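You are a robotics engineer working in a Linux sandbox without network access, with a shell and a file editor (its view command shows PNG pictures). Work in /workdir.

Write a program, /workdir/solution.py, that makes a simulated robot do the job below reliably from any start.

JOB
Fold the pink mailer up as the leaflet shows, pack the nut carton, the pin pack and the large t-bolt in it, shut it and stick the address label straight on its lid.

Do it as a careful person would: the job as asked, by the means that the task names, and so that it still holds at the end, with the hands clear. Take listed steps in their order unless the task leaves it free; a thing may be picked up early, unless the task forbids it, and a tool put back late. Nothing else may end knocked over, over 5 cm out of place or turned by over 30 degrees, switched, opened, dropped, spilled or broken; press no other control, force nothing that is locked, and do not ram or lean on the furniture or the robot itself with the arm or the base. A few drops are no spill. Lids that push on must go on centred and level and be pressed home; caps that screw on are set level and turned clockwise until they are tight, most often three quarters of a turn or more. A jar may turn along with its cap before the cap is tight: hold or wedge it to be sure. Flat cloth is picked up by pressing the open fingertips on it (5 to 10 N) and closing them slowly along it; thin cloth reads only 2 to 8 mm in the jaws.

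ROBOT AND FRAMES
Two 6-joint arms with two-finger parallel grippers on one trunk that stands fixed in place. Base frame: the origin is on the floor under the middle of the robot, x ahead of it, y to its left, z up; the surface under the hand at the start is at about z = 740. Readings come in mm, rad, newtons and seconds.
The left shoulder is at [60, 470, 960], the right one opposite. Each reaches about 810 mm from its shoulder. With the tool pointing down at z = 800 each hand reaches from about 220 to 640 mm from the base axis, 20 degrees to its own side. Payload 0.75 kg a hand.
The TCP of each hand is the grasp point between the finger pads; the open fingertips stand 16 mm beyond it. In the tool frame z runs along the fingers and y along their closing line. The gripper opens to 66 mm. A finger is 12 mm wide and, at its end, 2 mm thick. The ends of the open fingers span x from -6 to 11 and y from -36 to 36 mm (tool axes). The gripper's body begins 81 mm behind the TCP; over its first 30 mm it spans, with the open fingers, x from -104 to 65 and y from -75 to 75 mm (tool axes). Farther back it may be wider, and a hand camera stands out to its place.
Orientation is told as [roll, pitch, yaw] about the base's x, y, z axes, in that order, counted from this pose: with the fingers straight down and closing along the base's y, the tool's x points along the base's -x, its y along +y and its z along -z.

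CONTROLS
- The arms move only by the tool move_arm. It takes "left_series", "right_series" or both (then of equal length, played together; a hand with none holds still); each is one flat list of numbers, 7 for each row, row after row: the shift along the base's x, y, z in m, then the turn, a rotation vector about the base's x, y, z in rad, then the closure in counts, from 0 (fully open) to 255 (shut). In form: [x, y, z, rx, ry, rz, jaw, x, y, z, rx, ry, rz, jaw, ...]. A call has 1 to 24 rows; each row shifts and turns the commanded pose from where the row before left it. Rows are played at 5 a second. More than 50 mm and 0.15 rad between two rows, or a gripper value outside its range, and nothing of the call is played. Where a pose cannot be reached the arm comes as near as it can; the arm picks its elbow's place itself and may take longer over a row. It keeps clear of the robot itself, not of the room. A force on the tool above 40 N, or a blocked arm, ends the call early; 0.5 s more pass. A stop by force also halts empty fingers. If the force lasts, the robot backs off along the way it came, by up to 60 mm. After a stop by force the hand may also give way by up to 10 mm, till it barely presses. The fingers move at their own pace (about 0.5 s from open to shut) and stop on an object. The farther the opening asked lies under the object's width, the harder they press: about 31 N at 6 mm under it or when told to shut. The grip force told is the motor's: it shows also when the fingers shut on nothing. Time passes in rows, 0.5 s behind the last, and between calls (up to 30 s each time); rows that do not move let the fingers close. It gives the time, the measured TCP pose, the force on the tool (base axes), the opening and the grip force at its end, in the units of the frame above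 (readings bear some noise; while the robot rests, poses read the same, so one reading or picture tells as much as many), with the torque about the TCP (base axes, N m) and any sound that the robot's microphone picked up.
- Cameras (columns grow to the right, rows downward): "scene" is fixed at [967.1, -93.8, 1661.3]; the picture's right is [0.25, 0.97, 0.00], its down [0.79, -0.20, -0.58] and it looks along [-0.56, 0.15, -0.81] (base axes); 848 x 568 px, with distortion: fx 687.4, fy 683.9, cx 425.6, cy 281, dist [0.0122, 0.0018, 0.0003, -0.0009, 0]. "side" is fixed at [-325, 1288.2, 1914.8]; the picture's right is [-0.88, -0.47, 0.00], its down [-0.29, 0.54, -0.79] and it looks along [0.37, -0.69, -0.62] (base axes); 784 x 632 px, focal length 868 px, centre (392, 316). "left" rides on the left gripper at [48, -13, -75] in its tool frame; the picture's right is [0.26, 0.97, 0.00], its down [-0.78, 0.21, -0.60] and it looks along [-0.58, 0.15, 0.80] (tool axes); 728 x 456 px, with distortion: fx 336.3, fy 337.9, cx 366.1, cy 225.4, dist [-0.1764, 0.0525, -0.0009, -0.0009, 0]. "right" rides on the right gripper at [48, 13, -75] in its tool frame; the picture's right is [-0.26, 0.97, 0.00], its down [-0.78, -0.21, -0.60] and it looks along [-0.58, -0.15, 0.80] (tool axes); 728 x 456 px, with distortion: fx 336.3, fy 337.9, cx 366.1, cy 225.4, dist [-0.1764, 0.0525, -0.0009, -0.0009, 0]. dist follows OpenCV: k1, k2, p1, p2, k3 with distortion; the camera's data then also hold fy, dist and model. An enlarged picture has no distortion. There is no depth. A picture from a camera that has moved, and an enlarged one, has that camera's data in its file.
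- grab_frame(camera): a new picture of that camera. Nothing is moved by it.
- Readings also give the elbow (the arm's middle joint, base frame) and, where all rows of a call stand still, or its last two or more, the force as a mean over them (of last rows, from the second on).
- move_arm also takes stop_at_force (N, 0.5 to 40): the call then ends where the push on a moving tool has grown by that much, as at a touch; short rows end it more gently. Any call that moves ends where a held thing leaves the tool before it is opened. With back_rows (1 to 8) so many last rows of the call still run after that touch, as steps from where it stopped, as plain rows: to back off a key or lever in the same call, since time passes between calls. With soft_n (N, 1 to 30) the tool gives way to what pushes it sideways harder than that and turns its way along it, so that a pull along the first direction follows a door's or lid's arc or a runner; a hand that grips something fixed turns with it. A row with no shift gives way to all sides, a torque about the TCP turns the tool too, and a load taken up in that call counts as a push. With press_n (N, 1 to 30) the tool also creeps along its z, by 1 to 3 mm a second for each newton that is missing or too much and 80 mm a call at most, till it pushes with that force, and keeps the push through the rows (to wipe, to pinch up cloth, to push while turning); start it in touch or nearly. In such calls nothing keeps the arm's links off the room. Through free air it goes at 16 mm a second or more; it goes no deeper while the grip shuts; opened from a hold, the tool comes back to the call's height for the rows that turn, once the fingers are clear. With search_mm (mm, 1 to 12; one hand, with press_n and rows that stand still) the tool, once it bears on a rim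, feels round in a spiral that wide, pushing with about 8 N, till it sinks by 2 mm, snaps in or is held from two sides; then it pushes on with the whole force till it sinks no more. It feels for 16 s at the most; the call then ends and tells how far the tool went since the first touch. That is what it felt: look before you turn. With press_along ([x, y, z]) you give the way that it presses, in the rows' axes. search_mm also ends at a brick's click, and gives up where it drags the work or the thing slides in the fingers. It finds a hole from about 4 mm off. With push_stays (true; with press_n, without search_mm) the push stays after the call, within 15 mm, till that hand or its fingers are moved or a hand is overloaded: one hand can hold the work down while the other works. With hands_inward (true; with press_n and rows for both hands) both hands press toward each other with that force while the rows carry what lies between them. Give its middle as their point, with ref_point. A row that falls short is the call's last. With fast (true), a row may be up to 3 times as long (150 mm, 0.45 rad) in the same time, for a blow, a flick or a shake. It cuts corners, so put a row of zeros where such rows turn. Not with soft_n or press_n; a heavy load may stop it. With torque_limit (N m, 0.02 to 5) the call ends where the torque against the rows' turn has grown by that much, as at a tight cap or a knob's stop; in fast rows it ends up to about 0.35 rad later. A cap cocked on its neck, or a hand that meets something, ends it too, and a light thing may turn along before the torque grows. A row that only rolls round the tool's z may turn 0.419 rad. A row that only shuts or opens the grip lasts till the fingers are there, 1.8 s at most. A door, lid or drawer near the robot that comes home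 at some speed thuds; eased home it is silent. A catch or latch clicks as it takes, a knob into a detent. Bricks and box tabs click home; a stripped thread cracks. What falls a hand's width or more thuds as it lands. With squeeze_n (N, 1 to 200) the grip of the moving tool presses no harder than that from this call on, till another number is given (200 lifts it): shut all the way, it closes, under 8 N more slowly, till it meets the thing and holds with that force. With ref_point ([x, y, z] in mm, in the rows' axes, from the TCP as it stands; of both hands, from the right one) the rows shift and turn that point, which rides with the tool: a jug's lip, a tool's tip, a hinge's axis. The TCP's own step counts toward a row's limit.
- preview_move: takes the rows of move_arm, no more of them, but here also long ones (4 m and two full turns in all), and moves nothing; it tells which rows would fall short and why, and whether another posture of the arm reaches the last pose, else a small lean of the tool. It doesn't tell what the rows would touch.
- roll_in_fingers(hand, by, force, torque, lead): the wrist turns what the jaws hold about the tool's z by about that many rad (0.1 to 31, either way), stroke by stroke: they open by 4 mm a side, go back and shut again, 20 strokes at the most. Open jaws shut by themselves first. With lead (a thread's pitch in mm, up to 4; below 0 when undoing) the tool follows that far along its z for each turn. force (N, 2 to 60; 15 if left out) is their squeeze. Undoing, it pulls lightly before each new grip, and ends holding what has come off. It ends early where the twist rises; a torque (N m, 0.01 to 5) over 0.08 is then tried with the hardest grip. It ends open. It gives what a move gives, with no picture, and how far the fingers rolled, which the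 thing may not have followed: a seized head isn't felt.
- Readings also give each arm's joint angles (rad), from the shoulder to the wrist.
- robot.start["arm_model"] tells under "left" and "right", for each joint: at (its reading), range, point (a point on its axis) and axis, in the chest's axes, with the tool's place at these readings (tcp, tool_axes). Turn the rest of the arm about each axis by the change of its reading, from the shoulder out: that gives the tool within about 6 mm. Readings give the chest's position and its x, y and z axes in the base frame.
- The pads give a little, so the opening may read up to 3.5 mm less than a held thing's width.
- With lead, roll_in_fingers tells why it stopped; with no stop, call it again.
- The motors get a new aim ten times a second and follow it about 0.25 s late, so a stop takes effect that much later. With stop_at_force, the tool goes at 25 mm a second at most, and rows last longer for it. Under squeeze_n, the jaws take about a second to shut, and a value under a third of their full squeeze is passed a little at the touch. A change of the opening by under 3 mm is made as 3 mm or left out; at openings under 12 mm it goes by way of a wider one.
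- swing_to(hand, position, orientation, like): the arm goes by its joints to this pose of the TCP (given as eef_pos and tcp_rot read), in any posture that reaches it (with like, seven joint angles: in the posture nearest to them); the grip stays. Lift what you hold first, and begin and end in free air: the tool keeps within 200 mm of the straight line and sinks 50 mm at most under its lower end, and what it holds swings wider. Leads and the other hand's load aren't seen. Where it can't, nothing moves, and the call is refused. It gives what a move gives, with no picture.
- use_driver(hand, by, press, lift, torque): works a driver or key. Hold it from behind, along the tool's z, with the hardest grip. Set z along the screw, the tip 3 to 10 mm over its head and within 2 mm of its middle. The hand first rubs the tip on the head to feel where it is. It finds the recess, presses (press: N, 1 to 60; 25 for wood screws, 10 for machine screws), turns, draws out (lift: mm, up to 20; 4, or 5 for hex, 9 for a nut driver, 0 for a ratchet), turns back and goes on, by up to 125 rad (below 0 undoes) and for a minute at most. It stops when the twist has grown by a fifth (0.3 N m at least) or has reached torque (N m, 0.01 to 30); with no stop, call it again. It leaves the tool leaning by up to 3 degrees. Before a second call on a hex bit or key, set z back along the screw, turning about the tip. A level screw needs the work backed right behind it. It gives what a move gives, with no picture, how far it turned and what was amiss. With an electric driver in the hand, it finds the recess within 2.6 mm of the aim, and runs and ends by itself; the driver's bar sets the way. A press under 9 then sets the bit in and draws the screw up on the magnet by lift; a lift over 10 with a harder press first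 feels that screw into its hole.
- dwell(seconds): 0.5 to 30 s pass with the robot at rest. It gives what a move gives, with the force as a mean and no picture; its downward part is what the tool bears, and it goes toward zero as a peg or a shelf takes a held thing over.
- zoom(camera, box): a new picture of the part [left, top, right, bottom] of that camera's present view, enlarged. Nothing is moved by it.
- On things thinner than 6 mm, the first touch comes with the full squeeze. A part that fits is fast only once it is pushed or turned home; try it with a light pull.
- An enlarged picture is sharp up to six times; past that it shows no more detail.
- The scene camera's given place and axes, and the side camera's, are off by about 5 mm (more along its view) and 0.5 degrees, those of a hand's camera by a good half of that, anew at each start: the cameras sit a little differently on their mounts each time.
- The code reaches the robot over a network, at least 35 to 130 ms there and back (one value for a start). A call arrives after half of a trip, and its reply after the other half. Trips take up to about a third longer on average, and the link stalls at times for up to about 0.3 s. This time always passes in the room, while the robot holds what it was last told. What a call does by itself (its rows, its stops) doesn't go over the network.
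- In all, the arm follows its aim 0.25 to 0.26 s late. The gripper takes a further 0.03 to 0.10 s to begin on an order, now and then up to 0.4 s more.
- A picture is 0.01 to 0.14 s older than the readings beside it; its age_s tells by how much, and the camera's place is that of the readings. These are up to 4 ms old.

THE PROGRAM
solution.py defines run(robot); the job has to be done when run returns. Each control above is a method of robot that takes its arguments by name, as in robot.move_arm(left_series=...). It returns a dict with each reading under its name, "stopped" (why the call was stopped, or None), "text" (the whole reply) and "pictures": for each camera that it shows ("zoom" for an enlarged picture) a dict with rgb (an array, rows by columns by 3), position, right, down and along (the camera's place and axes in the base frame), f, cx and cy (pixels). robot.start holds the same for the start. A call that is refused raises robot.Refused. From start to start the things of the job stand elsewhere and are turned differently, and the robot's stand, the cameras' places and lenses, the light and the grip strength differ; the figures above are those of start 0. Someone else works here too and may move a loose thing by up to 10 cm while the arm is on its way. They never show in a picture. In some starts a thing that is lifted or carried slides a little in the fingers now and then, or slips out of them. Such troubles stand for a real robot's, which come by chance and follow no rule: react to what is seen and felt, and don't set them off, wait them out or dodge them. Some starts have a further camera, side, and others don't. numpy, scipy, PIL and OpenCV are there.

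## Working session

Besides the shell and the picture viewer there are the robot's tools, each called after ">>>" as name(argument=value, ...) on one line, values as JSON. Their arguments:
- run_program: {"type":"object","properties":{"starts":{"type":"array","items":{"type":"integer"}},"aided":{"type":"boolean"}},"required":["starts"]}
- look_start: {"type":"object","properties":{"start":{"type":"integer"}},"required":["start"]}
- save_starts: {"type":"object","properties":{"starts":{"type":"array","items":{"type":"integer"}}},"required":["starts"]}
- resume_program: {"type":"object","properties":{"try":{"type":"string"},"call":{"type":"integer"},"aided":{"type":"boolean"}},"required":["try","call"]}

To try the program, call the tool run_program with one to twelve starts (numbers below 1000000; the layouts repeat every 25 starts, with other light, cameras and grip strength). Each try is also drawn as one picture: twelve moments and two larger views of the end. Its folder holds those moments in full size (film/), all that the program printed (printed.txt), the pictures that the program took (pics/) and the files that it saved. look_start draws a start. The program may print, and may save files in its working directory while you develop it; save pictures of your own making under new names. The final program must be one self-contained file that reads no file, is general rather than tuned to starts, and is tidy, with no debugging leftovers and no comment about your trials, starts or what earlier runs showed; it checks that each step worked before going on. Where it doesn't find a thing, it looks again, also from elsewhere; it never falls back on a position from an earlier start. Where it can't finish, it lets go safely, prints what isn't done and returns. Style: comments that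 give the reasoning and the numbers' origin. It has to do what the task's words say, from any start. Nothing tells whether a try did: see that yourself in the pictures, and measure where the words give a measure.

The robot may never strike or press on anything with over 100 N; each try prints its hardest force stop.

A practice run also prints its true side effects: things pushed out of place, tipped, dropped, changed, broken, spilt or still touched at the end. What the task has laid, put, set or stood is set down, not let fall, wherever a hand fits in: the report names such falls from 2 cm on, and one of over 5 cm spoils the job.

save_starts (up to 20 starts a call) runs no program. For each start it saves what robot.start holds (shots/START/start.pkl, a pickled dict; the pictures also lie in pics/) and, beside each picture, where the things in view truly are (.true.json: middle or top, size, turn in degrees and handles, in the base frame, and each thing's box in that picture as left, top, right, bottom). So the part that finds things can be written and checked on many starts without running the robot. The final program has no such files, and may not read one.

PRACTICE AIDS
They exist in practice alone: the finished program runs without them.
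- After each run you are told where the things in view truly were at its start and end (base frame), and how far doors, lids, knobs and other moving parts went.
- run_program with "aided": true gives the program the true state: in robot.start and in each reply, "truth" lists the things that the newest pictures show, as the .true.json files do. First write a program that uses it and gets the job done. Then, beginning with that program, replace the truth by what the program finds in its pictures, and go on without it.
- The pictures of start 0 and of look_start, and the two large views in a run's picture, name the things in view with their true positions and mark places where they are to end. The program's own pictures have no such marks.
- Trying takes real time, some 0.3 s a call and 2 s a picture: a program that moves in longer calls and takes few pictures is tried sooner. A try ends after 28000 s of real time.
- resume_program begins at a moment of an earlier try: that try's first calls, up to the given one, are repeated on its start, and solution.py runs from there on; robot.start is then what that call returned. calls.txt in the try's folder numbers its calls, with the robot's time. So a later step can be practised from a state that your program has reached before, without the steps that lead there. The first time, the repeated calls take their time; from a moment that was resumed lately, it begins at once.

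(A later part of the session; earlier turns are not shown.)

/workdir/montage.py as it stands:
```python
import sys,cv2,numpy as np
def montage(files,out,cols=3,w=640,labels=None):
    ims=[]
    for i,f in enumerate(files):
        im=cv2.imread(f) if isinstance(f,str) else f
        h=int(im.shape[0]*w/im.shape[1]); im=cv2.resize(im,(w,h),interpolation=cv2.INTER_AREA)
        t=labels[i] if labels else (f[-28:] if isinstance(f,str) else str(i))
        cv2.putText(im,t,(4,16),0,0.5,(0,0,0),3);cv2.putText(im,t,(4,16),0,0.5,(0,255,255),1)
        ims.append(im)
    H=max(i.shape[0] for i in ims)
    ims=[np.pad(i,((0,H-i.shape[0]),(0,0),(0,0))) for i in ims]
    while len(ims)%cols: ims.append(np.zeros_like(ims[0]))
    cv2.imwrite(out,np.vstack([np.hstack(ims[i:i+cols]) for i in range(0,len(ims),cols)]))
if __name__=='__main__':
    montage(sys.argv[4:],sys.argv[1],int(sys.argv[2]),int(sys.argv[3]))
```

>>> run_program(starts=[0], aided=true)

```text
start 0: the program ran to its end; ended at 17 s after 21 calls; force stops 0; side effects: none; picture: runs/004_start0/film.png
truly, at the start (base frame, mm): pink mailer middle [361.0, 2.0, 741.0], turned -93.0 degrees; nut carton middle [427.0, 401.0, 760.0], turned 60.0 degrees; pink mailer inside top [365.0, 2.0, 742.0], turned -93.0 degrees; pin pack middle [395.0, 338.0, 761.0], turned 60.0 degrees; large t-bolt middle [462.0, 461.0, 760.0], turned 60.0 degrees; address label middle [299.0, -318.0, 815.0], turned -76.0 degrees; pink mailer front wall middle [279.0, 7.0, 741.0], turned to 0.0 degrees (shut 90.0, open 0.0); pink mailer right outer wall middle [355.0, -112.0, 741.0], turned to -0.0 degrees (shut 90.0, open 0.0); pink mailer back wall middle [444.0, -2.0, 741.0], turned to -0.0 degrees (shut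 90.0, open 0.0); pink mailer right front ear middle [275.0, -100.0, 741.0], turned to -0.0 degrees (shut 90.0, open 0.0); pink mailer right wall top middle [353.0, -144.0, 741.0], turned to 0.0 degrees (shut 90.0, open 0.0); pink mailer right back ear middle [436.0, -108.0, 741.0], turned to 0.0 degrees (shut 90.0, open 0.0); pink mailer right inner wall middle [352.0, -174.0, 741.0], turned to 0.0 degrees (shut 90.0, open 0.0); pink mailer left outer wall middle [367.0, 117.0, 741.0], turned to -0.0 degrees (shut 90.0, open 0.0); pink mailer left front ear middle [286.0, 113.0, 741.0], turned to -0.0 degrees (shut 90.0, open 0.0); pink mailer left back ear middle [447.0, 105.0, 741.0], turned to 0.0 degrees (shut 90.0, open 0.0)
truly, at the end (base frame, mm): pink mailer middle [361.0, 2.0, 741.0], turned -93.0 degrees; nut carton middle [427.0, 401.0, 760.0], turned 60.0 degrees; pink mailer inside top [365.0, 2.0, 742.0], turned -93.0 degrees; pin pack middle [395.0, 338.0, 761.0], turned 60.0 degrees; large t-bolt middle [462.0, 461.0, 760.0], turned 60.0 degrees; address label middle [299.0, -318.0, 815.0], turned -76.0 degrees; pink mailer front wall middle [279.0, 7.0, 741.0], turned to 0.0 degrees (shut 90.0, open 0.0); pink mailer right front ear middle [275.0, -100.0, 741.0], turned to -0.0 degrees (shut 90.0, open 0.0); pink mailer right outer wall middle [355.0, -112.0, 741.0], turned to -0.0 degrees (shut 90.0, open 0.0); pink mailer left front ear middle [286.0, 113.0, 741.0], turned to -0.0 degrees (shut 90.0, open 0.0); pink mailer right wall top middle [353.0, -144.0, 741.0], turned to 0.0 degrees (shut 90.0, open 0.0); pink mailer back wall middle [444.0, -2.0, 741.0], turned to -0.0 degrees (shut 90.0, open 0.0); pink mailer left outer wall middle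 [367.0, 117.0, 741.0], turned to -0.0 degrees (shut 90.0, open 0.0); pink mailer right inner wall middle [352.0, -174.0, 741.0], turned to 0.0 degrees (shut 90.0, open 0.0); pink mailer right back ear middle [436.0, -108.0, 741.0], turned to 0.0 degrees (shut 90.0, open 0.0); pink mailer left wall top middle [369.0, 149.0, 741.0], turned to 0.0 degrees (shut 90.0, open 0.0)
truly, parts that move: pink mailer front wall turns from 90 (shut) to 0 (open) degrees: 0 at the start, 0 to 0 on the way, 0 at the end; pink mailer right outer wall turns from 90 (shut) to 0 (open) degrees: -0 at the start, -0 to -0 on the way, -0 at the end; pink mailer back wall turns from 90 (shut) to 0 (open) degrees: -0 at the start, -0 to -0 on the way, -0 at the end; pink mailer right front ear turns from 90 (shut) to 0 (open) degrees: -0 at the start, -0 to -0 on the way, -0 at the end; pink mailer right wall top turns from 90 (shut) to 0 (open) degrees: 0 at the start, 0 to 0 on the way, 0 at the end; pink mailer right back ear turns from 90 (shut) to 0 (open) degrees: 0 at the start, 0 to 0 on the way, 0 at the end; pink mailer right inner wall turns from 90 (shut) to 0 (open) degrees: 0 at the start, 0 to 0 on the way, 0 at the end; pink mailer left outer wall turns from 90 (shut) to 0 (open) degrees: -0 at the start, -0 to -0 on the way, -0 at the end
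ime_s: 2.8
left_eef_pos: [333.5, 252.4, 1077.9]
left_tcp_rot: [0.012, 0.015, -0.002]
left_contact_force: [-0.2, -0.2, 0.5]
left_mean force: [-0.42, -0.07, -0.01]
left_torque: [0.03, -0.01, 0.02]
left_opening: 66.0
left_gripper_force: 0.2
left_joint angles: [0.672, -0.019, 0.0, 1.534, 0.0, 1.646, 0.668]
left_elbow: [102.0, 436.0, 1261.2]
right_eef_pos: [392.6, -2.6, 955.6]
right_tcp_rot: [0.002, 0.0, -0.002]
right_contact_force: [-3.3, -2.6, 2.0]
right_mean force: [-2.36, -2.72, 0.71]
right_torque: [0.01, -0.08, -0.11]
right_opening: 66.0
right_gripper_force: 0.1
right_joint angles: [0.951, 1.028, 0.0, 0.23, 0.002, 1.881, 0.953]
right_elbow: [227.0, -236.1, 1064.0]
chest position: [0.0, 0.0, 960.0]
chest axes: [[1.0, 0.0, 0.0], [0.0, 1.0, 0.0], [0.0, 0.0, 1.0]]
[400, 0, 950] [0, 0, 0] 1 -> [-7.5 -2.6  5.8] [ 0.002  0.    -0.002] [-2.6, -2.1, 1.1] 3.5 [] 0.54
[400, 0, 950] [0, 0, 0] 1 -> [-7.4 -2.6  5.8] [ 0.002  0.    -0.002] [-2.4, -2.5, 1.2] 4.3 [] 0.51
[400, 0, 955] [0, 0, 0] 1 -> [-7.6 -3.5 -7.1] [-0.01   0.011 -0.002] [2.0, 5.3, -1.4] 5.3 [] 0.67
[400, 0, 960] [0, 0, 0] 1 -> [ -7.6  -3.6 -12.1] [-0.012  0.011 -0.002] [3.6, 4.5, -1.6] 6.0 [] 0.91
[400, 0, 965] [0, 0, 0] 1 -> [ -8.6  -4.5 -12.4] [-0.009  0.009 -0.002] [5.3, 6.6, -1.7] 6.8 [] 0.55
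[400, 0, 960] [0, 0, 0] 1 -> [ -7.9  -3.9 -11.3] [-0.009  0.009 -0.002] [5.2, 7.3, -0.3] 7.7 [] 0.64
[400, 0, 955] [0, 0, 0] 1 -> [ -7.3  -3.4 -12.5] [-0.01   0.009 -0.002] [8.5, 10.2, 1.4] 8.5 [] 0.54
[400, 0, 950] [0, 0, 0] 1 -> [ -7.9  -4.2 -11. ] [-0.009  0.009 -0.002] [5.8, 8.7, 1.2] 9.3 [] 0.6
[405, 0, 950] [0, 0, 0] 1 -> [-8.3 -4.9 -0.8] [ 0.002  0.    -0.002] [-7.8, -8.2, -2.0] 10.0 [] 0.58
[410, 0, 950] [0, 0, 0] 1 -> [-9.7 -6.2 -1.6] [ 0.002  0.    -0.002] [-4.6, -5.9, -0.5] 10.8 [] 0.57
[405, 0, 950] [0, 0, 0] 1 -> [-3.9 -5.7 -5.2] [ 0.     0.002 -0.002] [4.1, 4.5, 1.6] 11.6 [] 0.9
[400, 0, 950] [0, 0, 0] 1 -> [ -3.6  -6.9 -11.9] [-0.009  0.009  0.002] [9.0, 12.6, 0.6] 12.3 [] 0.55
[400, 0, 950] [0, 0.6, 0] 6 -> [-8.4 -4.8 -1.2] [ 0.002 -0.565  0.01 ] [-0.7, -0.2, 1.2] 13.2 [] 0.58
taken dict_keys(['stopped', 'text', 'taken', 'truth', 'pictures'])
[400, 0, 850] [0, 0.6, 0] 4 -> [-9.2 -6.6 -4.4] [ 0.    -0.561 -0.004] [4.4, 8.3, 0.4] 14.7 [] 1.06
[300, 0, 800] [0, 0, 0] 6 -> [-7.9 -8.9 -5.6] [-0.014 -0.558  0.021] [2.3, 7.3, -3.0] 16.6 [] 1.32
right hand would fall short: row 1 (row 1: the arm would meet the robot's body; short by 0.0 mm and 0.873 rad; no clear posture reaches the last pose from here)
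```

```bash
cd /workdir; d=$(ls -d runs/* | tail -1); ls $d $d/pics; cat $d/printed.txt
```

```text
runs/004_start0:
calls.txt
film
film.png
log.pkl
pics
printed.txt
solution.py

runs/004_start0/pics:
000_left.json
000_left.png
000_right.json
000_right.png
000_scene.json
000_scene.png
000_side.json
000_side.png
018_right.json
018_right.png
020_right.json
020_right.png
023_right.json
023_right.png
<class 'dict'> <class 'dict'>
[400, 0, 950] [0, 0, 0] 3 -> [-7.9 -2.8  5.1] [-0.002  0.     0.   ] [-3.3, -4.1, -0.1] 1.2 [] 0.85
time_s: 1.2
left_eef_pos: [333.5, 252.4, 1077.9]
left_tcp_rot: [0.012, 0.015, -0.002]
left_contact_force: [-0.5, 0.1, -0.5]
left_torque: [0.05, 0.05, 0.04]
left_opening: 66.0
left_gripper_force: 0.1
left_joint angles: [0.672, -0.019, 0.0, 1.534, 0.0, 1.646, 0.668]
left_elbow: [102.0, 436.0, 1261.2]
right_eef_pos: [392.1, -2.8, 955.1]
right_tcp_rot: [-0.002, 0.0, 0.0]
right_contact_force: [-3.3, -4.1, -0.1]
right_torque: [0.02, -0.08, -0.07]
right_opening: 66.0
right_gripper_force: 0.1
right_joint angles: [0.953, 1.026, 0.0, 0.239, 0.0, 1.878, 0.953]
right_elbow: [226.8, -235.8, 1064.9]
right hand out of reach, approached as far as the arm can: row 3 (row 3: the arm is stretched; short by 6.0 mm and 0.0 rad)
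right joints allow a turn about the tool's z of: [2.094, -4.014]
chest position: [0.0, 0.0, 960.0]
chest axes: [[1.0, 0.0, 0.0], [0.0, 1.0, 0.0], [0.0, 0.0, 1.0]]
dict_keys(['stopped', 'text', 'time_s', 'left_eef_pos', 'left_tcp_rot', 'left_contact_force', 'left_torque', 'left_opening', 'left_gripper_force', 'left_joint angles', 'left_elbow', 'right_eef_pos', 'right_tcp_rot', 'right_contact_force', 'right_torque', 'right_opening', 'right_gripper_force', 'right_joint angles', 'right_elbow', 'right hand out of reach, approached as far as the arm can', "right joints allow a turn about the tool's z of", 'chest position', 'chest axes', 'truth', 'pictures'])
time_s: 2.8
left_eef_pos: [333.5, 252.4, 1077.9]
left_tcp_rot: [0.012, 0.015, -0.002]
left_contact_force: [-0.2, -0.2, 0.5]
left_mean force: [-0.42, -0.07, -0.01]
left_torque: [0.03, -0.01, 0.02]
left_opening: 66.0
left_gripper_force: 0.2
left_joint angles: [0.672, -0.019, 0.0, 1.534, 0.0, 1.646, 0.668]
left_elbow: [102.0, 436.0, 1261.2]
right_eef_pos: [392.6, -2.6, 955.6]
right_tcp_rot: [0.002, 0.0, -0.002]
right_contact_force: [-3.3, -2.6, 2.0]
right_mean force: [-2.36, -2.72, 0.71]
right_torque: [0.01, -0.08, -0.11]
right_opening: 66.0
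right_gripper_force: 0.1
right_joint angles: [0.951, 1.028, 0.0, 0.23, 0.002, 1.881, 0.953]
right_elbow: [227.0, -236.1, 1064.0]
chest position: [0.0, 0.0, 960.0]
chest axes: [[1.0, 0.0, 0.0], [0.0, 1.0, 0.0], [0.0, 0.0, 1.0]]
[400, 0, 950] [0, 0, 0] 1 -> [-7.5 -2.6  5.8] [ 0.002  0.    -0.002] [-2.6, -2.1, 1.1] 3.5 [] 0.54
[400, 0, 950] [0, 0, 0] 1 -> [-7.4 -2.6  5.8] [ 0.002  0.    -0.002] [-2.4, -2.5, 1.2] 4.3 [] 0.51
[400, 0, 955] [0, 0, 0] 1 -> [-7.6 -3.5 -7.1] [-0.01   0.011 -0.002] [2.0, 5.3, -1.4] 5.3 [] 0.67
[400, 0, 960] [0, 0, 0] 1 -> [ -7.6  -3.6 -12.1] [-0.012  0.011 -0.002] [3.6, 4.5, -1.6] 6.0 [] 0.91
[400, 0, 965] [0, 0, 0] 1 -> [ -8.6  -4.5 -12.4] [-0.009  0.009 -0.002] [5.3, 6.6, -1.7] 6.8 [] 0.55
[400, 0, 960] [0, 0, 0] 1 -> [ -7.9  -3.9 -11.3] [-0.009  0.009 -0.002] [5.2, 7.3, -0.3] 7.7 [] 0.64
[400, 0, 955] [0, 0, 0] 1 -> [ -7.3  -3.4 -12.5] [-0.01   0.009 -0.002] [8.5, 10.2, 1.4] 8.5 [] 0.54
[400, 0, 950] [0, 0, 0] 1 -> [ -7.9  -4.2 -11. ] [-0.009  0.009 -0.002] [5.8, 8.7, 1.2] 9.3 [] 0.6
[405, 0, 950] [0, 0, 0] 1 -> [-8.3 -4.9 -0.8] [ 0.002  0.    -0.002] [-7.8, -8.2, -2.0] 10.0 [] 0.58
[410, 0, 950] [0, 0, 0] 1 -> [-9.7 -6.2 -1.6] [ 0.002  0.    -0.002] [-4.6, -5.9, -0.5] 10.8 [] 0.57
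[405, 0, 950] [0, 0, 0] 1 -> [-3.9 -5.7 -5.2] [ 0.     0.002 -0.002] [4.1, 4.5, 1.6] 11.6 [] 0.9
[400, 0, 950] [0, 0, 0] 1 -> [ -3.6  -6.9 -11.9] [-0.009  0.009  0.002] [9.0, 12.6, 0.6] 12.3 [] 0.55
[400, 0, 950] [0, 0.6, 0] 6 -> [-8.4 -4.8 -1.2] [ 0.002 -0.565  0.01 ] [-0.7, -0.2, 1.2] 13.2 [] 0.58
taken dict_keys(['stopped', 'text', 'taken', 'truth', 'pictures'])
[400, 0, 850] [0, 0.6, 0] 4 -> [-9.2 -6.6 -4.4] [ 0.    -0.561 -0.004] [4.4, 8.3, 0.4] 14.7 [] 1.06
[300, 0, 800] [0, 0, 0] 6 -> [-7.9 -8.9 -5.6] [-0.014 -0.558  0.021] [2.3, 7.3, -3.0] 16.6 [] 1.32
right hand would fall short: row 1 (row 1: the arm would meet the robot's body; short by 0.0 mm and 0.873 rad; no clear posture reaches the last pose from here)
```

```bash
cd /workdir
cat > base.py <<'E'
import numpy as np, pickle, time, cv2
from scipy.spatial.transform import Rotation as Rot
np.set_printoptions(precision=2,suppress=True,linewidth=160)
R0=np.diag([-1.,1.,-1.])
def rpy2R(r): return Rot.from_euler('xyz',r).as_matrix()@R0
def R2rpy(R): return Rot.from_matrix(R@R0).as_euler('xyz')
def rv(w): return Rot.from_rotvec(w).as_matrix()
def Rx(a): return rv([a,0,0])
def Ry(a): return rv([0,a,0])
def Rz(a): return rv([0,0,a])
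def logR(R): return Rot.from_matrix(R).as_rotvec()
def unit(v): v=np.asarray(v,float); return v/np.linalg.norm(v)
def frame(z,y):
    z=unit(z); y=unit(np.asarray(y,float)-z*np.dot(y,z)); return np.column_stack([np.cross(y,z),y,z])
SG={'left':-1,'right':1}
def shoulder(s): return np.array([60.,-470.*SG[s],960.])
def fk(s,q,full=False):
    g=SG[s]
    A0=Rz(g*q[0]); A1=A0@Ry(q[1]); S=shoulder(s)
    E=S+A1@np.array([60,0,300.]); A2=A1@Ry(q[2]); W=E+A2@np.array([0,0,300.])
    A3=A2@Rz(g*q[3]); A4=A3@Ry(q[4]); A5=A4@Rz(g*q[5]); P=W+A5[:,2]*199.7
    if full:
        ax=[g*A0[:,2],A1[:,1],A2[:,1],g*A3[:,2],A4[:,1],g*A5[:,2]]; pts=[S,S,E,W,W,W]
        J=np.array([np.r_[np.cross(a,P-p),a] for a,p in zip(ax,pts)]).T
        return P,A5,J
    return P,A5
QLO=np.array([-3.054,-1.815,0.035,-3.054,-1.8326,-3.054]);QHI=np.array([3.054,1.2217,3.1067,3.054,2.199,3.054])
def ik(s,P,R):
    g=SG[s]; d=P-R[:,2]*199.7-shoulder(s); az=np.arctan2(d[1],d[0]); r=np.hypot(d[0],d[1]); D=np.hypot(r,d[2])
    a=np.hypot(60,300); off=np.arctan2(60,300)
    c=(D*D-a*a-9e4)/(2*a*300)
    if abs(c)>1: return None
    e=np.arccos(c); up=np.arctan2(r,d[2])-np.arctan2(300*np.sin(e),a+300*np.cos(e))
    q1=up-off; q2=e+off
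    M=(Rz(az)@Ry(q1+q2)).T@R
    q4=np.arccos(np.clip(M[2,2],-1,1)); q3=np.arctan2(M[1,2],M[0,2]); q5=np.arctan2(M[2,1],-M[2,0])
    return np.array([g*az,q1,q2,g*q3,q4,g*q5])
def q6(r,s): return np.delete(np.array(r[s+'_joint angles']),2)
LOG=[]
def dump(): pickle.dump(LOG,open('log.pkl','wb'))
class Rig:
    def __init__(s,robot):
        s.robot=robot; s.r=robot.start
        s.cmd={h:[np.array(s.r[h+'_eef_pos']),rpy2R(s.r[h+'_tcp_rot']),0] for h in SG}
    def log(s,tag,r):
        d={k:v for k,v in r.items() if k not in('pictures','text')}
        d['tag']=tag; d['cmd']={h:[np.array(x) for x in s.cmd[h]] for h in SG}
        LOG.append(d)
    def pose(s,h): return np.array(s.r[h+'_eef_pos']),rpy2R(s.r[h+'_tcp_rot'])
    def force(s,h): return np.array(s.r[h+'_contact_force'])
    def go(s,left=None,right=None,step=30,turn=.12,tag='',**k):
        paths={h:(w if isinstance(w,list) else [w]) for h,w in(('left',left),('right',right)) if w is not None}
        rows={h:[] for h in paths}
        for i in range(max(len(w) for w in paths.values())):
            seg={};n=1
            for h,w in paths.items():
                p,R,j=s.cmd[h]; t=w[min(i,len(w)-1)]
                pt=p if t[0] is None else np.array(t[0],float); Rt=R if t[1] is None else t[1]; jt=t[2] if len(t)>2 else j
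                seg[h]=(pt-p,logR(Rt@R.T),jt); s.cmd[h]=[pt,Rt,jt]
                n=max(n,int(np.ceil(max(np.linalg.norm(seg[h][0])/step,np.linalg.norm(seg[h][1])/turn))))
            for h,(d,w,j) in seg.items(): rows[h]+=[[float(x) for x in np.r_[d/n/1000,w/n,j]]]*n
        n=len(next(iter(rows.values())))
        for a in range(0,n,24):
            s.r=s.robot.move_arm(**{h+'_series':sum(rows[h][a:a+24],[]) for h in rows},**k)
            for l in s.r['text'].split('\n'):
                if any(x in l for x in('short','stop','sound','hear','click','thud')): print('   !',tag,l)
            if s.r['stopped']: print('   stopped',s.r['stopped']); break
        s.log(tag,s.r); return s.r
    def pic(s,cam,box=None,tag=''):
        r=s.robot.grab_frame(camera=cam) if box is None else s.robot.zoom(camera=cam,box=[int(x) for x in box])
        p=r['pictures'][cam if box is None else 'zoom']
        LOG.append({'tag':tag,'pic':p,'cam':cam,'zoom':box,'r':LOG[-1] if LOG and 'pic' not in LOG[-1] else (LOG[-1]['r'] if LOG else None),'truth':r.get('truth')})
        return p
def cam_R(c): return np.array([c['right'],c['down'],c['along']],float)
def project(c,P):
    X=(np.atleast_2d(P)-np.array(c['position']))@cam_R(c).T
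    x,y=X[:,0]/X[:,2],X[:,1]/X[:,2]
    if 'dist' in c:
        k1,k2,p1,p2,k3=c['dist']; r2=x*x+y*y; f=1+k1*r2+k2*r2*r2+k3*r2**3
        x,y=x*f+2*p1*x*y+p2*(r2+2*x*x),y*f+p1*(r2+2*y*y)+2*p2*x*y
    return np.c_[c['f']*x+c['cx'],c.get('fy',c['f'])*y+c['cy']]
def box_round(c,P,mm,shape):
    u=project(c,P)[0]; h=mm*c['f']/np.dot(np.array(P)-c['position'],c['along']); H,W=shape[:2]
    w=h*W/H
    l=np.clip(u[0]-w,0,W-2*w);t=np.clip(u[1]-h,0,H-2*h)
    return [l,t,l+2*w,t+2*h]
E
python3 - <<'E'
exec(open('/workdir/base.py').read())
for st in (0,3,13):
  d=pickle.load(open(f'/workdir/shots/{st}/start.pkl','rb'))
  for s in SG:
    q=q6(d,s);P,R=fk(s,q);print(P-d[s+'_eef_pos'],R2rpy(R)-d[s+'_tcp_rot'],ik(s,P,R)-q)
L=pickle.load(open('/workdir/runs/004_start0/log.pkl','rb'))
for d in L[-3:]:
    s='right';q=q6(d,s);P,R=fk(s,q);print(q,P-d[s+'_eef_pos'],R2rpy(R)-d[s+'_tcp_rot'],ik(s,P,R)-q)
E
cat > e2.py <<'E'
def run(robot):
    g=Rig(robot); sc=robot.start['pictures']['scene']; sh=sc['rgb'].shape
    g.go(left=([300,420,1050],R0),right=([300,-420,1050],R0))
    for u in(-60,50,170):
        for v in(-150,-50,50,150):
            g.pic('scene',box_round(sc,[361+u,2+v,742],75,sh),tag='blank')
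    g.pic('scene',box_round(sc,[361+80,2,742],230,sh),tag='blankall')
    P=np.array([430,-200,950.]); view=unit(P-sc['position'])
    y=unit(np.cross([0,0,1],-view)); z=unit(np.cross(view,y)); z=z*np.sign(z[0])
    R=frame(z,y)
    for roll,j in((0,0),(0,255),(1.5708,255),(3.0,0)):
        g.go(right=(P,R@Rz(roll),j));g.go(right=(P,R@Rz(roll),j))
        g.pic('scene',box_round(sc,P-z*30,70,sh),tag='grip')
        g.pic('scene',box_round(sc,P-z*100,170,sh),tag='gripall')
        g.pic('right',tag='own')
        g.pic('right',[250,80,480,230],tag='ownz')
    dump()
E
cat base.py e2.py > solution.py
```

```text
[ 0.36 -0.16  0.25] [ 0.  0. -0.] [ 0.  0. -0. -0.  0.  0.]
[ 0.22  0.1  -0.41] [-0.  0. -0.] [ 0. -0. -0. -0.  0.  0.]
[ 0.36 -0.27 -0.21] [-0.  0. -0.] [-0.  0.  0. -0. -0.  0.]
[0.03 0.39 0.1 ] [0. 0. 0.] [-0. -0.  0.  0.  0. -0.]
[ 0.09 -0.67 -0.4 ] [-0.  0. -0.] [ 0. -0. -0.  0.  0.  0.]
[ 0.52 -0.    0.45] [ 0. -0.  0.] [-0.  0. -0. -0. -0. -0.]
[0.94 1.02 0.27 0.03 1.87 0.94] [0.23 0.16 0.07] [0. 0. 0.] [ 0.  0. -0. -0.  0.  0.]
[0.94 0.94 0.78 0.03 1.45 0.94] [-0.61  0.08 -0.72] [-0.  0.  0.] [ 0. -0. -0. -0.  0.  0.]
[ 1.3   0.71  1.52 -0.72  0.89  1.74] [-0.19  0.02 -0.39] [-0.  0.  0.] [ 0. -0.  0. -0.  0. -0.]
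```

>>> run_program(starts=[0])

```text
start 0: the program ran to its end; ended at 17 s after 38 calls; force stops 0; side effects: none; picture: runs/005_start0/film.png
truly, at the start (base frame, mm): pink mailer middle [361.0, 2.0, 741.0], turned -93.0 degrees; nut carton middle [427.0, 401.0, 760.0], turned 60.0 degrees; pink mailer inside top [365.0, 2.0, 742.0], turned -93.0 degrees; pin pack middle [395.0, 338.0, 761.0], turned 60.0 degrees; large t-bolt middle [462.0, 461.0, 760.0], turned 60.0 degrees; address label middle [299.0, -318.0, 815.0], turned -76.0 degrees; pink mailer front wall middle [279.0, 7.0, 741.0], turned to 0.0 degrees (shut 90.0, open 0.0); pink mailer right outer wall middle [355.0, -112.0, 741.0], turned to -0.0 degrees (shut 90.0, open 0.0); pink mailer back wall middle [444.0, -2.0, 741.0], turned to -0.0 degrees (shut 90.0, open 0.0); pink mailer right front ear middle [275.0, -100.0, 741.0], turned to -0.0 degrees (shut 90.0, open 0.0); pink mailer right wall top middle [353.0, -144.0, 741.0], turned to 0.0 degrees (shut 90.0, open 0.0); pink mailer right back ear middle [436.0, -108.0, 741.0], turned to 0.0 degrees (shut 90.0, open 0.0); pink mailer right inner wall middle [352.0, -174.0, 741.0], turned to 0.0 degrees (shut 90.0, open 0.0); pink mailer left outer wall middle [367.0, 117.0, 741.0], turned to -0.0 degrees (shut 90.0, open 0.0); pink mailer left front ear middle [286.0, 113.0, 741.0], turned to -0.0 degrees (shut 90.0, open 0.0); pink mailer left back ear middle [447.0, 105.0, 741.0], turned to 0.0 degrees (shut 90.0, open 0.0)
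truly, at the end (base frame, mm): pink mailer middle [361.0, 2.0, 741.0], turned -93.0 degrees; nut carton middle [427.0, 401.0, 760.0], turned 60.0 degrees; pink mailer inside top [365.0, 2.0, 742.0], turned -93.0 degrees; pin pack middle [395.0, 338.0, 761.0], turned 60.0 degrees; large t-bolt middle [462.0, 461.0, 760.0], turned 60.0 degrees; address label middle [299.0, -318.0, 815.0], turned -76.0 degrees; label feeder middle [341.0, -308.0, 777.0], turned -76.0 degrees; pink mailer right inner wall middle [352.0, -174.0, 741.0], turned to 0.0 degrees (shut 90.0, open 0.0); pink mailer right back ear middle [436.0, -108.0, 741.0], turned to 0.0 degrees (shut 90.0, open 0.0); pink mailer right wall top middle [353.0, -144.0, 741.0], turned to 0.0 degrees (shut 90.0, open 0.0); pink mailer right outer wall middle [355.0, -112.0, 741.0], turned to -0.0 degrees (shut 90.0, open 0.0); pink mailer right lid wing middle [521.0, -105.0, 741.0], turned to 0.0 degrees (shut 90.0, open 0.0); pink mailer right front ear middle [275.0, -100.0, 741.0], turned to -0.0 degrees (shut 90.0, open 0.0); pink mailer back wall middle [444.0, -2.0, 741.0], turned to -0.0 degrees (shut 90.0, open 0.0); pink mailer lid middle [525.0, -6.0, 741.0], turned to 0.0 degrees (shut 90.0, open 0.0); sample board middle [427.0, 401.0, 749.0], turned 60.0 degrees
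truly, parts that move: pink mailer front wall turns from 90 (shut) to 0 (open) degrees: 0 at the start, 0 to 0 on the way, 0 at the end; pink mailer right outer wall turns from 90 (shut) to 0 (open) degrees: -0 at the start, -0 to -0 on the way, -0 at the end; pink mailer back wall turns from 90 (shut) to 0 (open) degrees: -0 at the start, -0 to -0 on the way, -0 at the end; pink mailer right front ear turns from 90 (shut) to 0 (open) degrees: -0 at the start, -0 to -0 on the way, -0 at the end; pink mailer right wall top turns from 90 (shut) to 0 (open) degrees: 0 at the start, 0 to 0 on the way, 0 at the end; pink mailer right back ear turns from 90 (shut) to 0 (open) degrees: 0 at the start, 0 to 0 on the way, 0 at the end; pink mailer right inner wall turns from 90 (shut) to 0 (open) degrees: 0 at the start, 0 to 0 on the way, 0 at the end; pink mailer left outer wall turns from 90 (shut) to 0 (open) degrees: -0 at the start, -0 to -0 on the way, -0 at the end
   !  right hand out of reach, approached as far as the arm can: row 13 (row 13: joint 6 at its end (1 is at the shoulder); short by 2.0 mm and 0.122 rad)
   !  right hand out of reach, approached as far as the arm can: row 1 (row 1: joint 6 at its end (1 is at the shoulder); short by 1.0 mm and 0.087 rad)
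```

```bash
cd /workdir; python3 - <<'E'
exec(open('base.py').read())
from montage import montage
L=pickle.load(open('runs/005_start0/log.pkl','rb'))
ims=[d['pic']['rgb'][...,::-1].copy() for d in L if d['tag'] in('grip','gripall')]
montage(ims[:6],'v/a.png',2,848)
ims=[d['pic']['rgb'][...,::-1].copy() for d in L if d['tag'] in('own','ownz')]
montage(ims[:4],'v/b.png',2,728)
# rectified blank: 3 px per mm, frame u,v
S=3;U,V=np.meshgrid(np.arange(-130,290,1/S),np.arange(225,-225,-1/S))
Rm=Rz(np.radians(-2.9))
P=np.c_[U.ravel(),V.ravel(),0*U.ravel()]@Rm.T+[361,2.4,742]
acc=np.zeros(U.shape+(3,));w=np.zeros(U.shape)
for d in L:
    if d['tag']=='blank':
        uv=project(d['pic'],P).astype('f4');mx=uv[:,0].reshape(U.shape);my=uv[:,1].reshape(U.shape)
        im=d['pic']['rgb'];H,W=im.shape[:2]
        m=np.clip(np.minimum(np.minimum(mx,W-1-mx),np.minimum(my,H-1-my)),0,None)**2
        acc+=cv2.remap(im,mx,my,cv2.INTER_LINEAR)*m[...,None];w+=m
out=(acc/np.maximum(w,1e-6)[...,None]).astype('u1')[...,::-1].copy()
cv2.imwrite('v/blank_rect.png',out)
E
```

```text
(no output)
```

View /workdir/v/a.png

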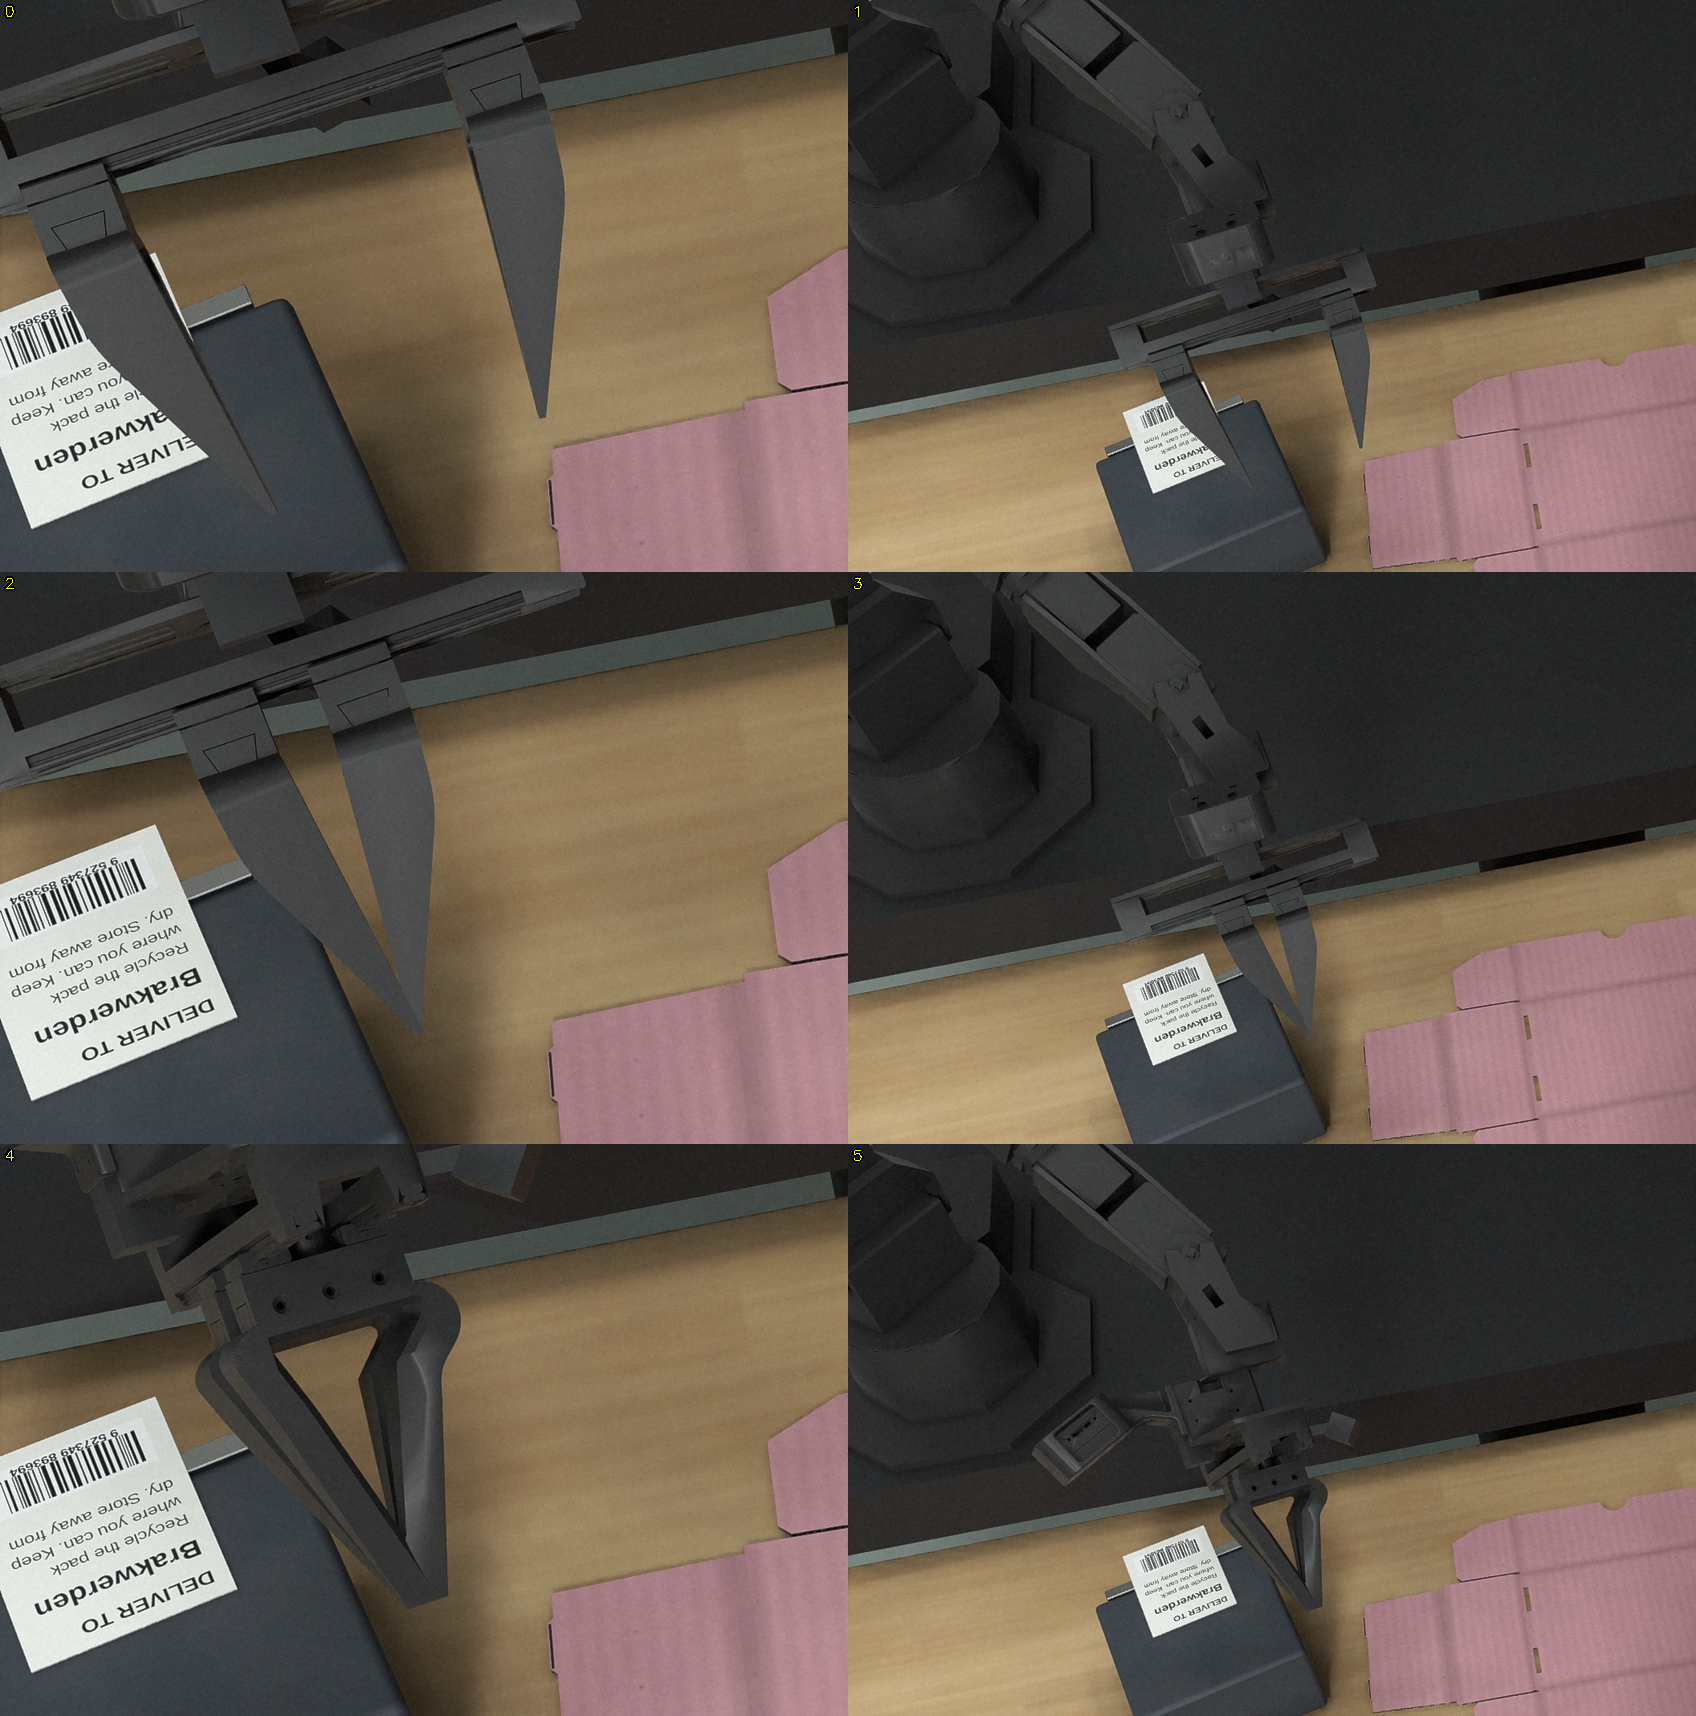

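View /workdir/v/b.png

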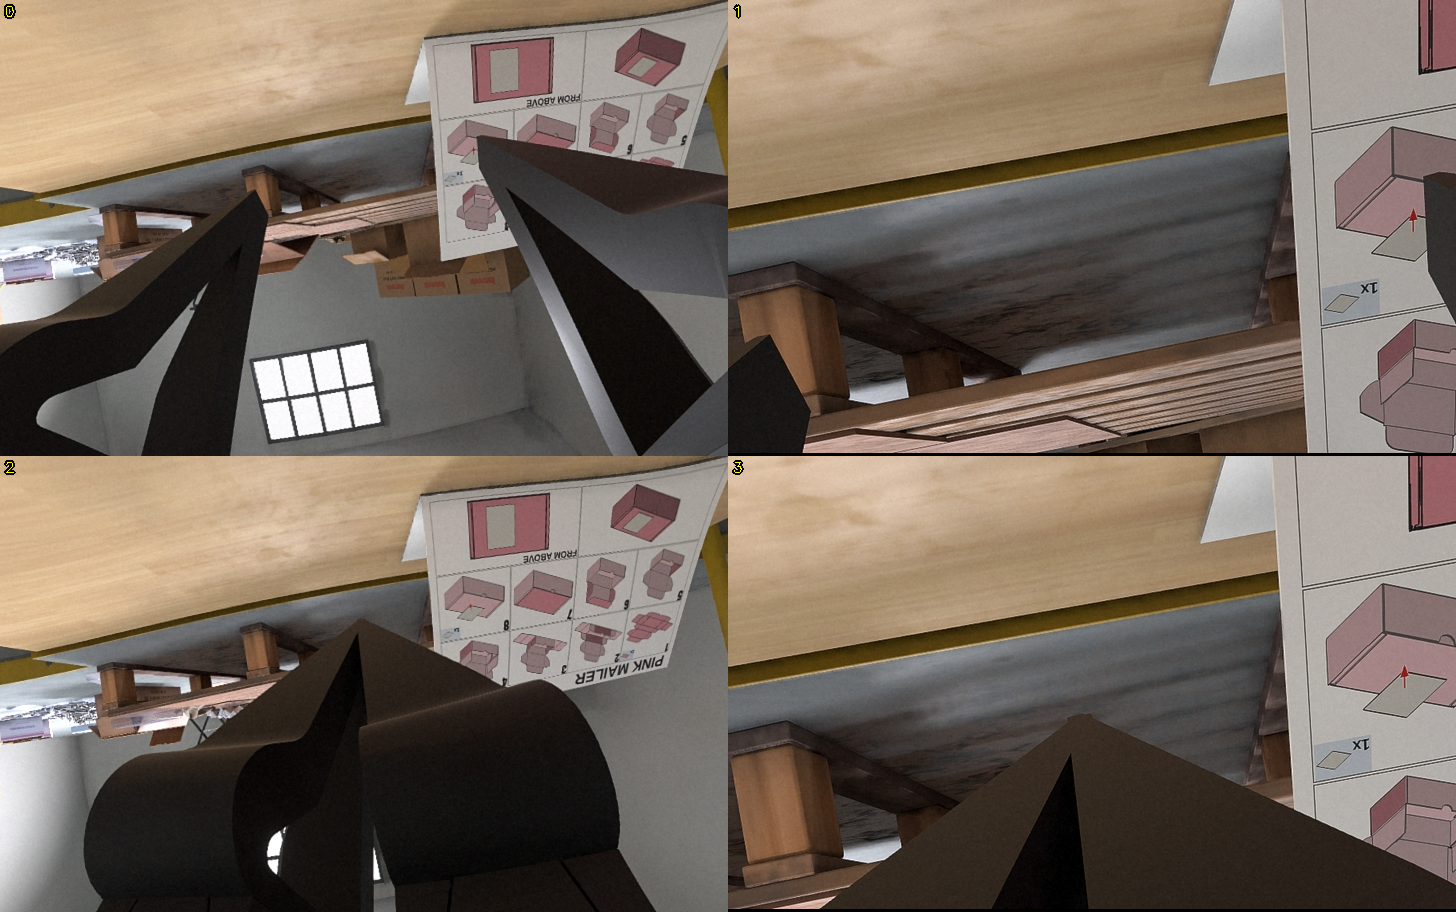

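View /workdir/v/blank_rect.png

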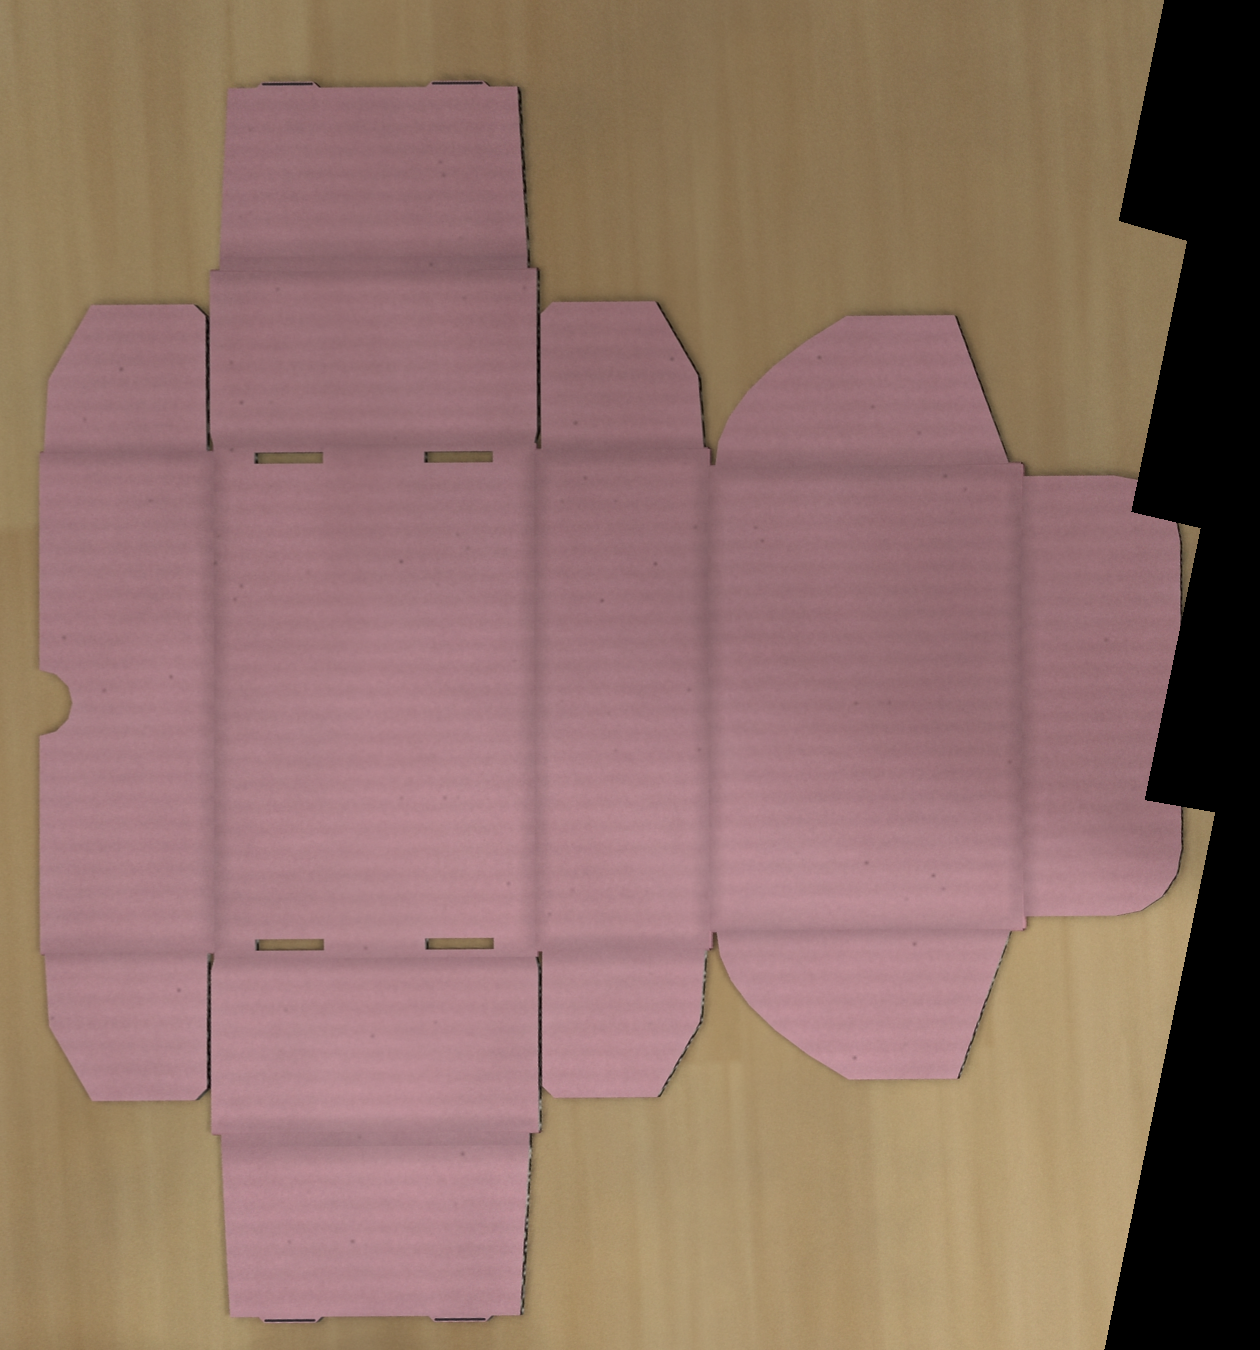

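```bash
cd /workdir
cat > e3.py <<'E'
def run(robot):
    g=Rig(robot); rng=np.random.default_rng(int(abs(robot.start['left_eef_pos'][0])*10))
    m=[t for t in robot.start['truth'] if t['name']=='pink mailer'][0]; C=np.array(m['centre'])
    park={'left':([300,420,1000],R0,0),'right':([300,-420,1000],R0,0)}
    g.go(**park)
    for h in SG:
        n=0
        while n<26:
            P=C+[rng.uniform(-110,60),-SG[h]*rng.uniform(-30,170),rng.uniform(90,220)]
            d=P-shoulder(h); az=np.arctan2(d[1],d[0])
            a=az+rng.uniform(-.8,.8); R=Rz(a)@Ry(-rng.uniform(-.2,.8))@Rx(rng.uniform(-.3,.3))@R0@Rz(rng.uniform(-1.2,1.2))
            q=ik(h,P,R)
            if q is None or q[2]<.5 or q[4]<.4 or abs(q[3])>1.2 or (q<QLO+.1).any() or (q>QHI-.1).any(): continue
            pc=P+R@[48,13*SG[h],-75]; al=R@[-.58,-.15*SG[h],.8]
            if al[2]>-.5: continue
            hit=pc+al*(741-pc[2])/al[2]
            if np.linalg.norm(hit-C-[60,0,0])>170: continue
            p0,Ra,_=g.cmd[h]; w=logR(R@Ra.T)
            qs=[ik(h,p0+(P-p0)*t,rv(w*t)@Ra) for t in np.linspace(0,1,20)]
            if any(x is None or x[4]<.3 or (x<QLO+.05).any() or (x>QHI-.05).any() for x in qs) or np.abs(np.diff(qs,axis=0)).max()>.5: continue
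            g.go(**{h:[(P,R,0),(P,R,0),(P,R,0)]},tag=h); g.pic(h,tag='cal'); n+=1
        g.go(**{h:[(g.cmd[h][0]*[1,1,0]+[0,0,950],None),park[h]]})
    dump()
E
cat base.py e3.py > solution.py
```

```text
(no output)
```

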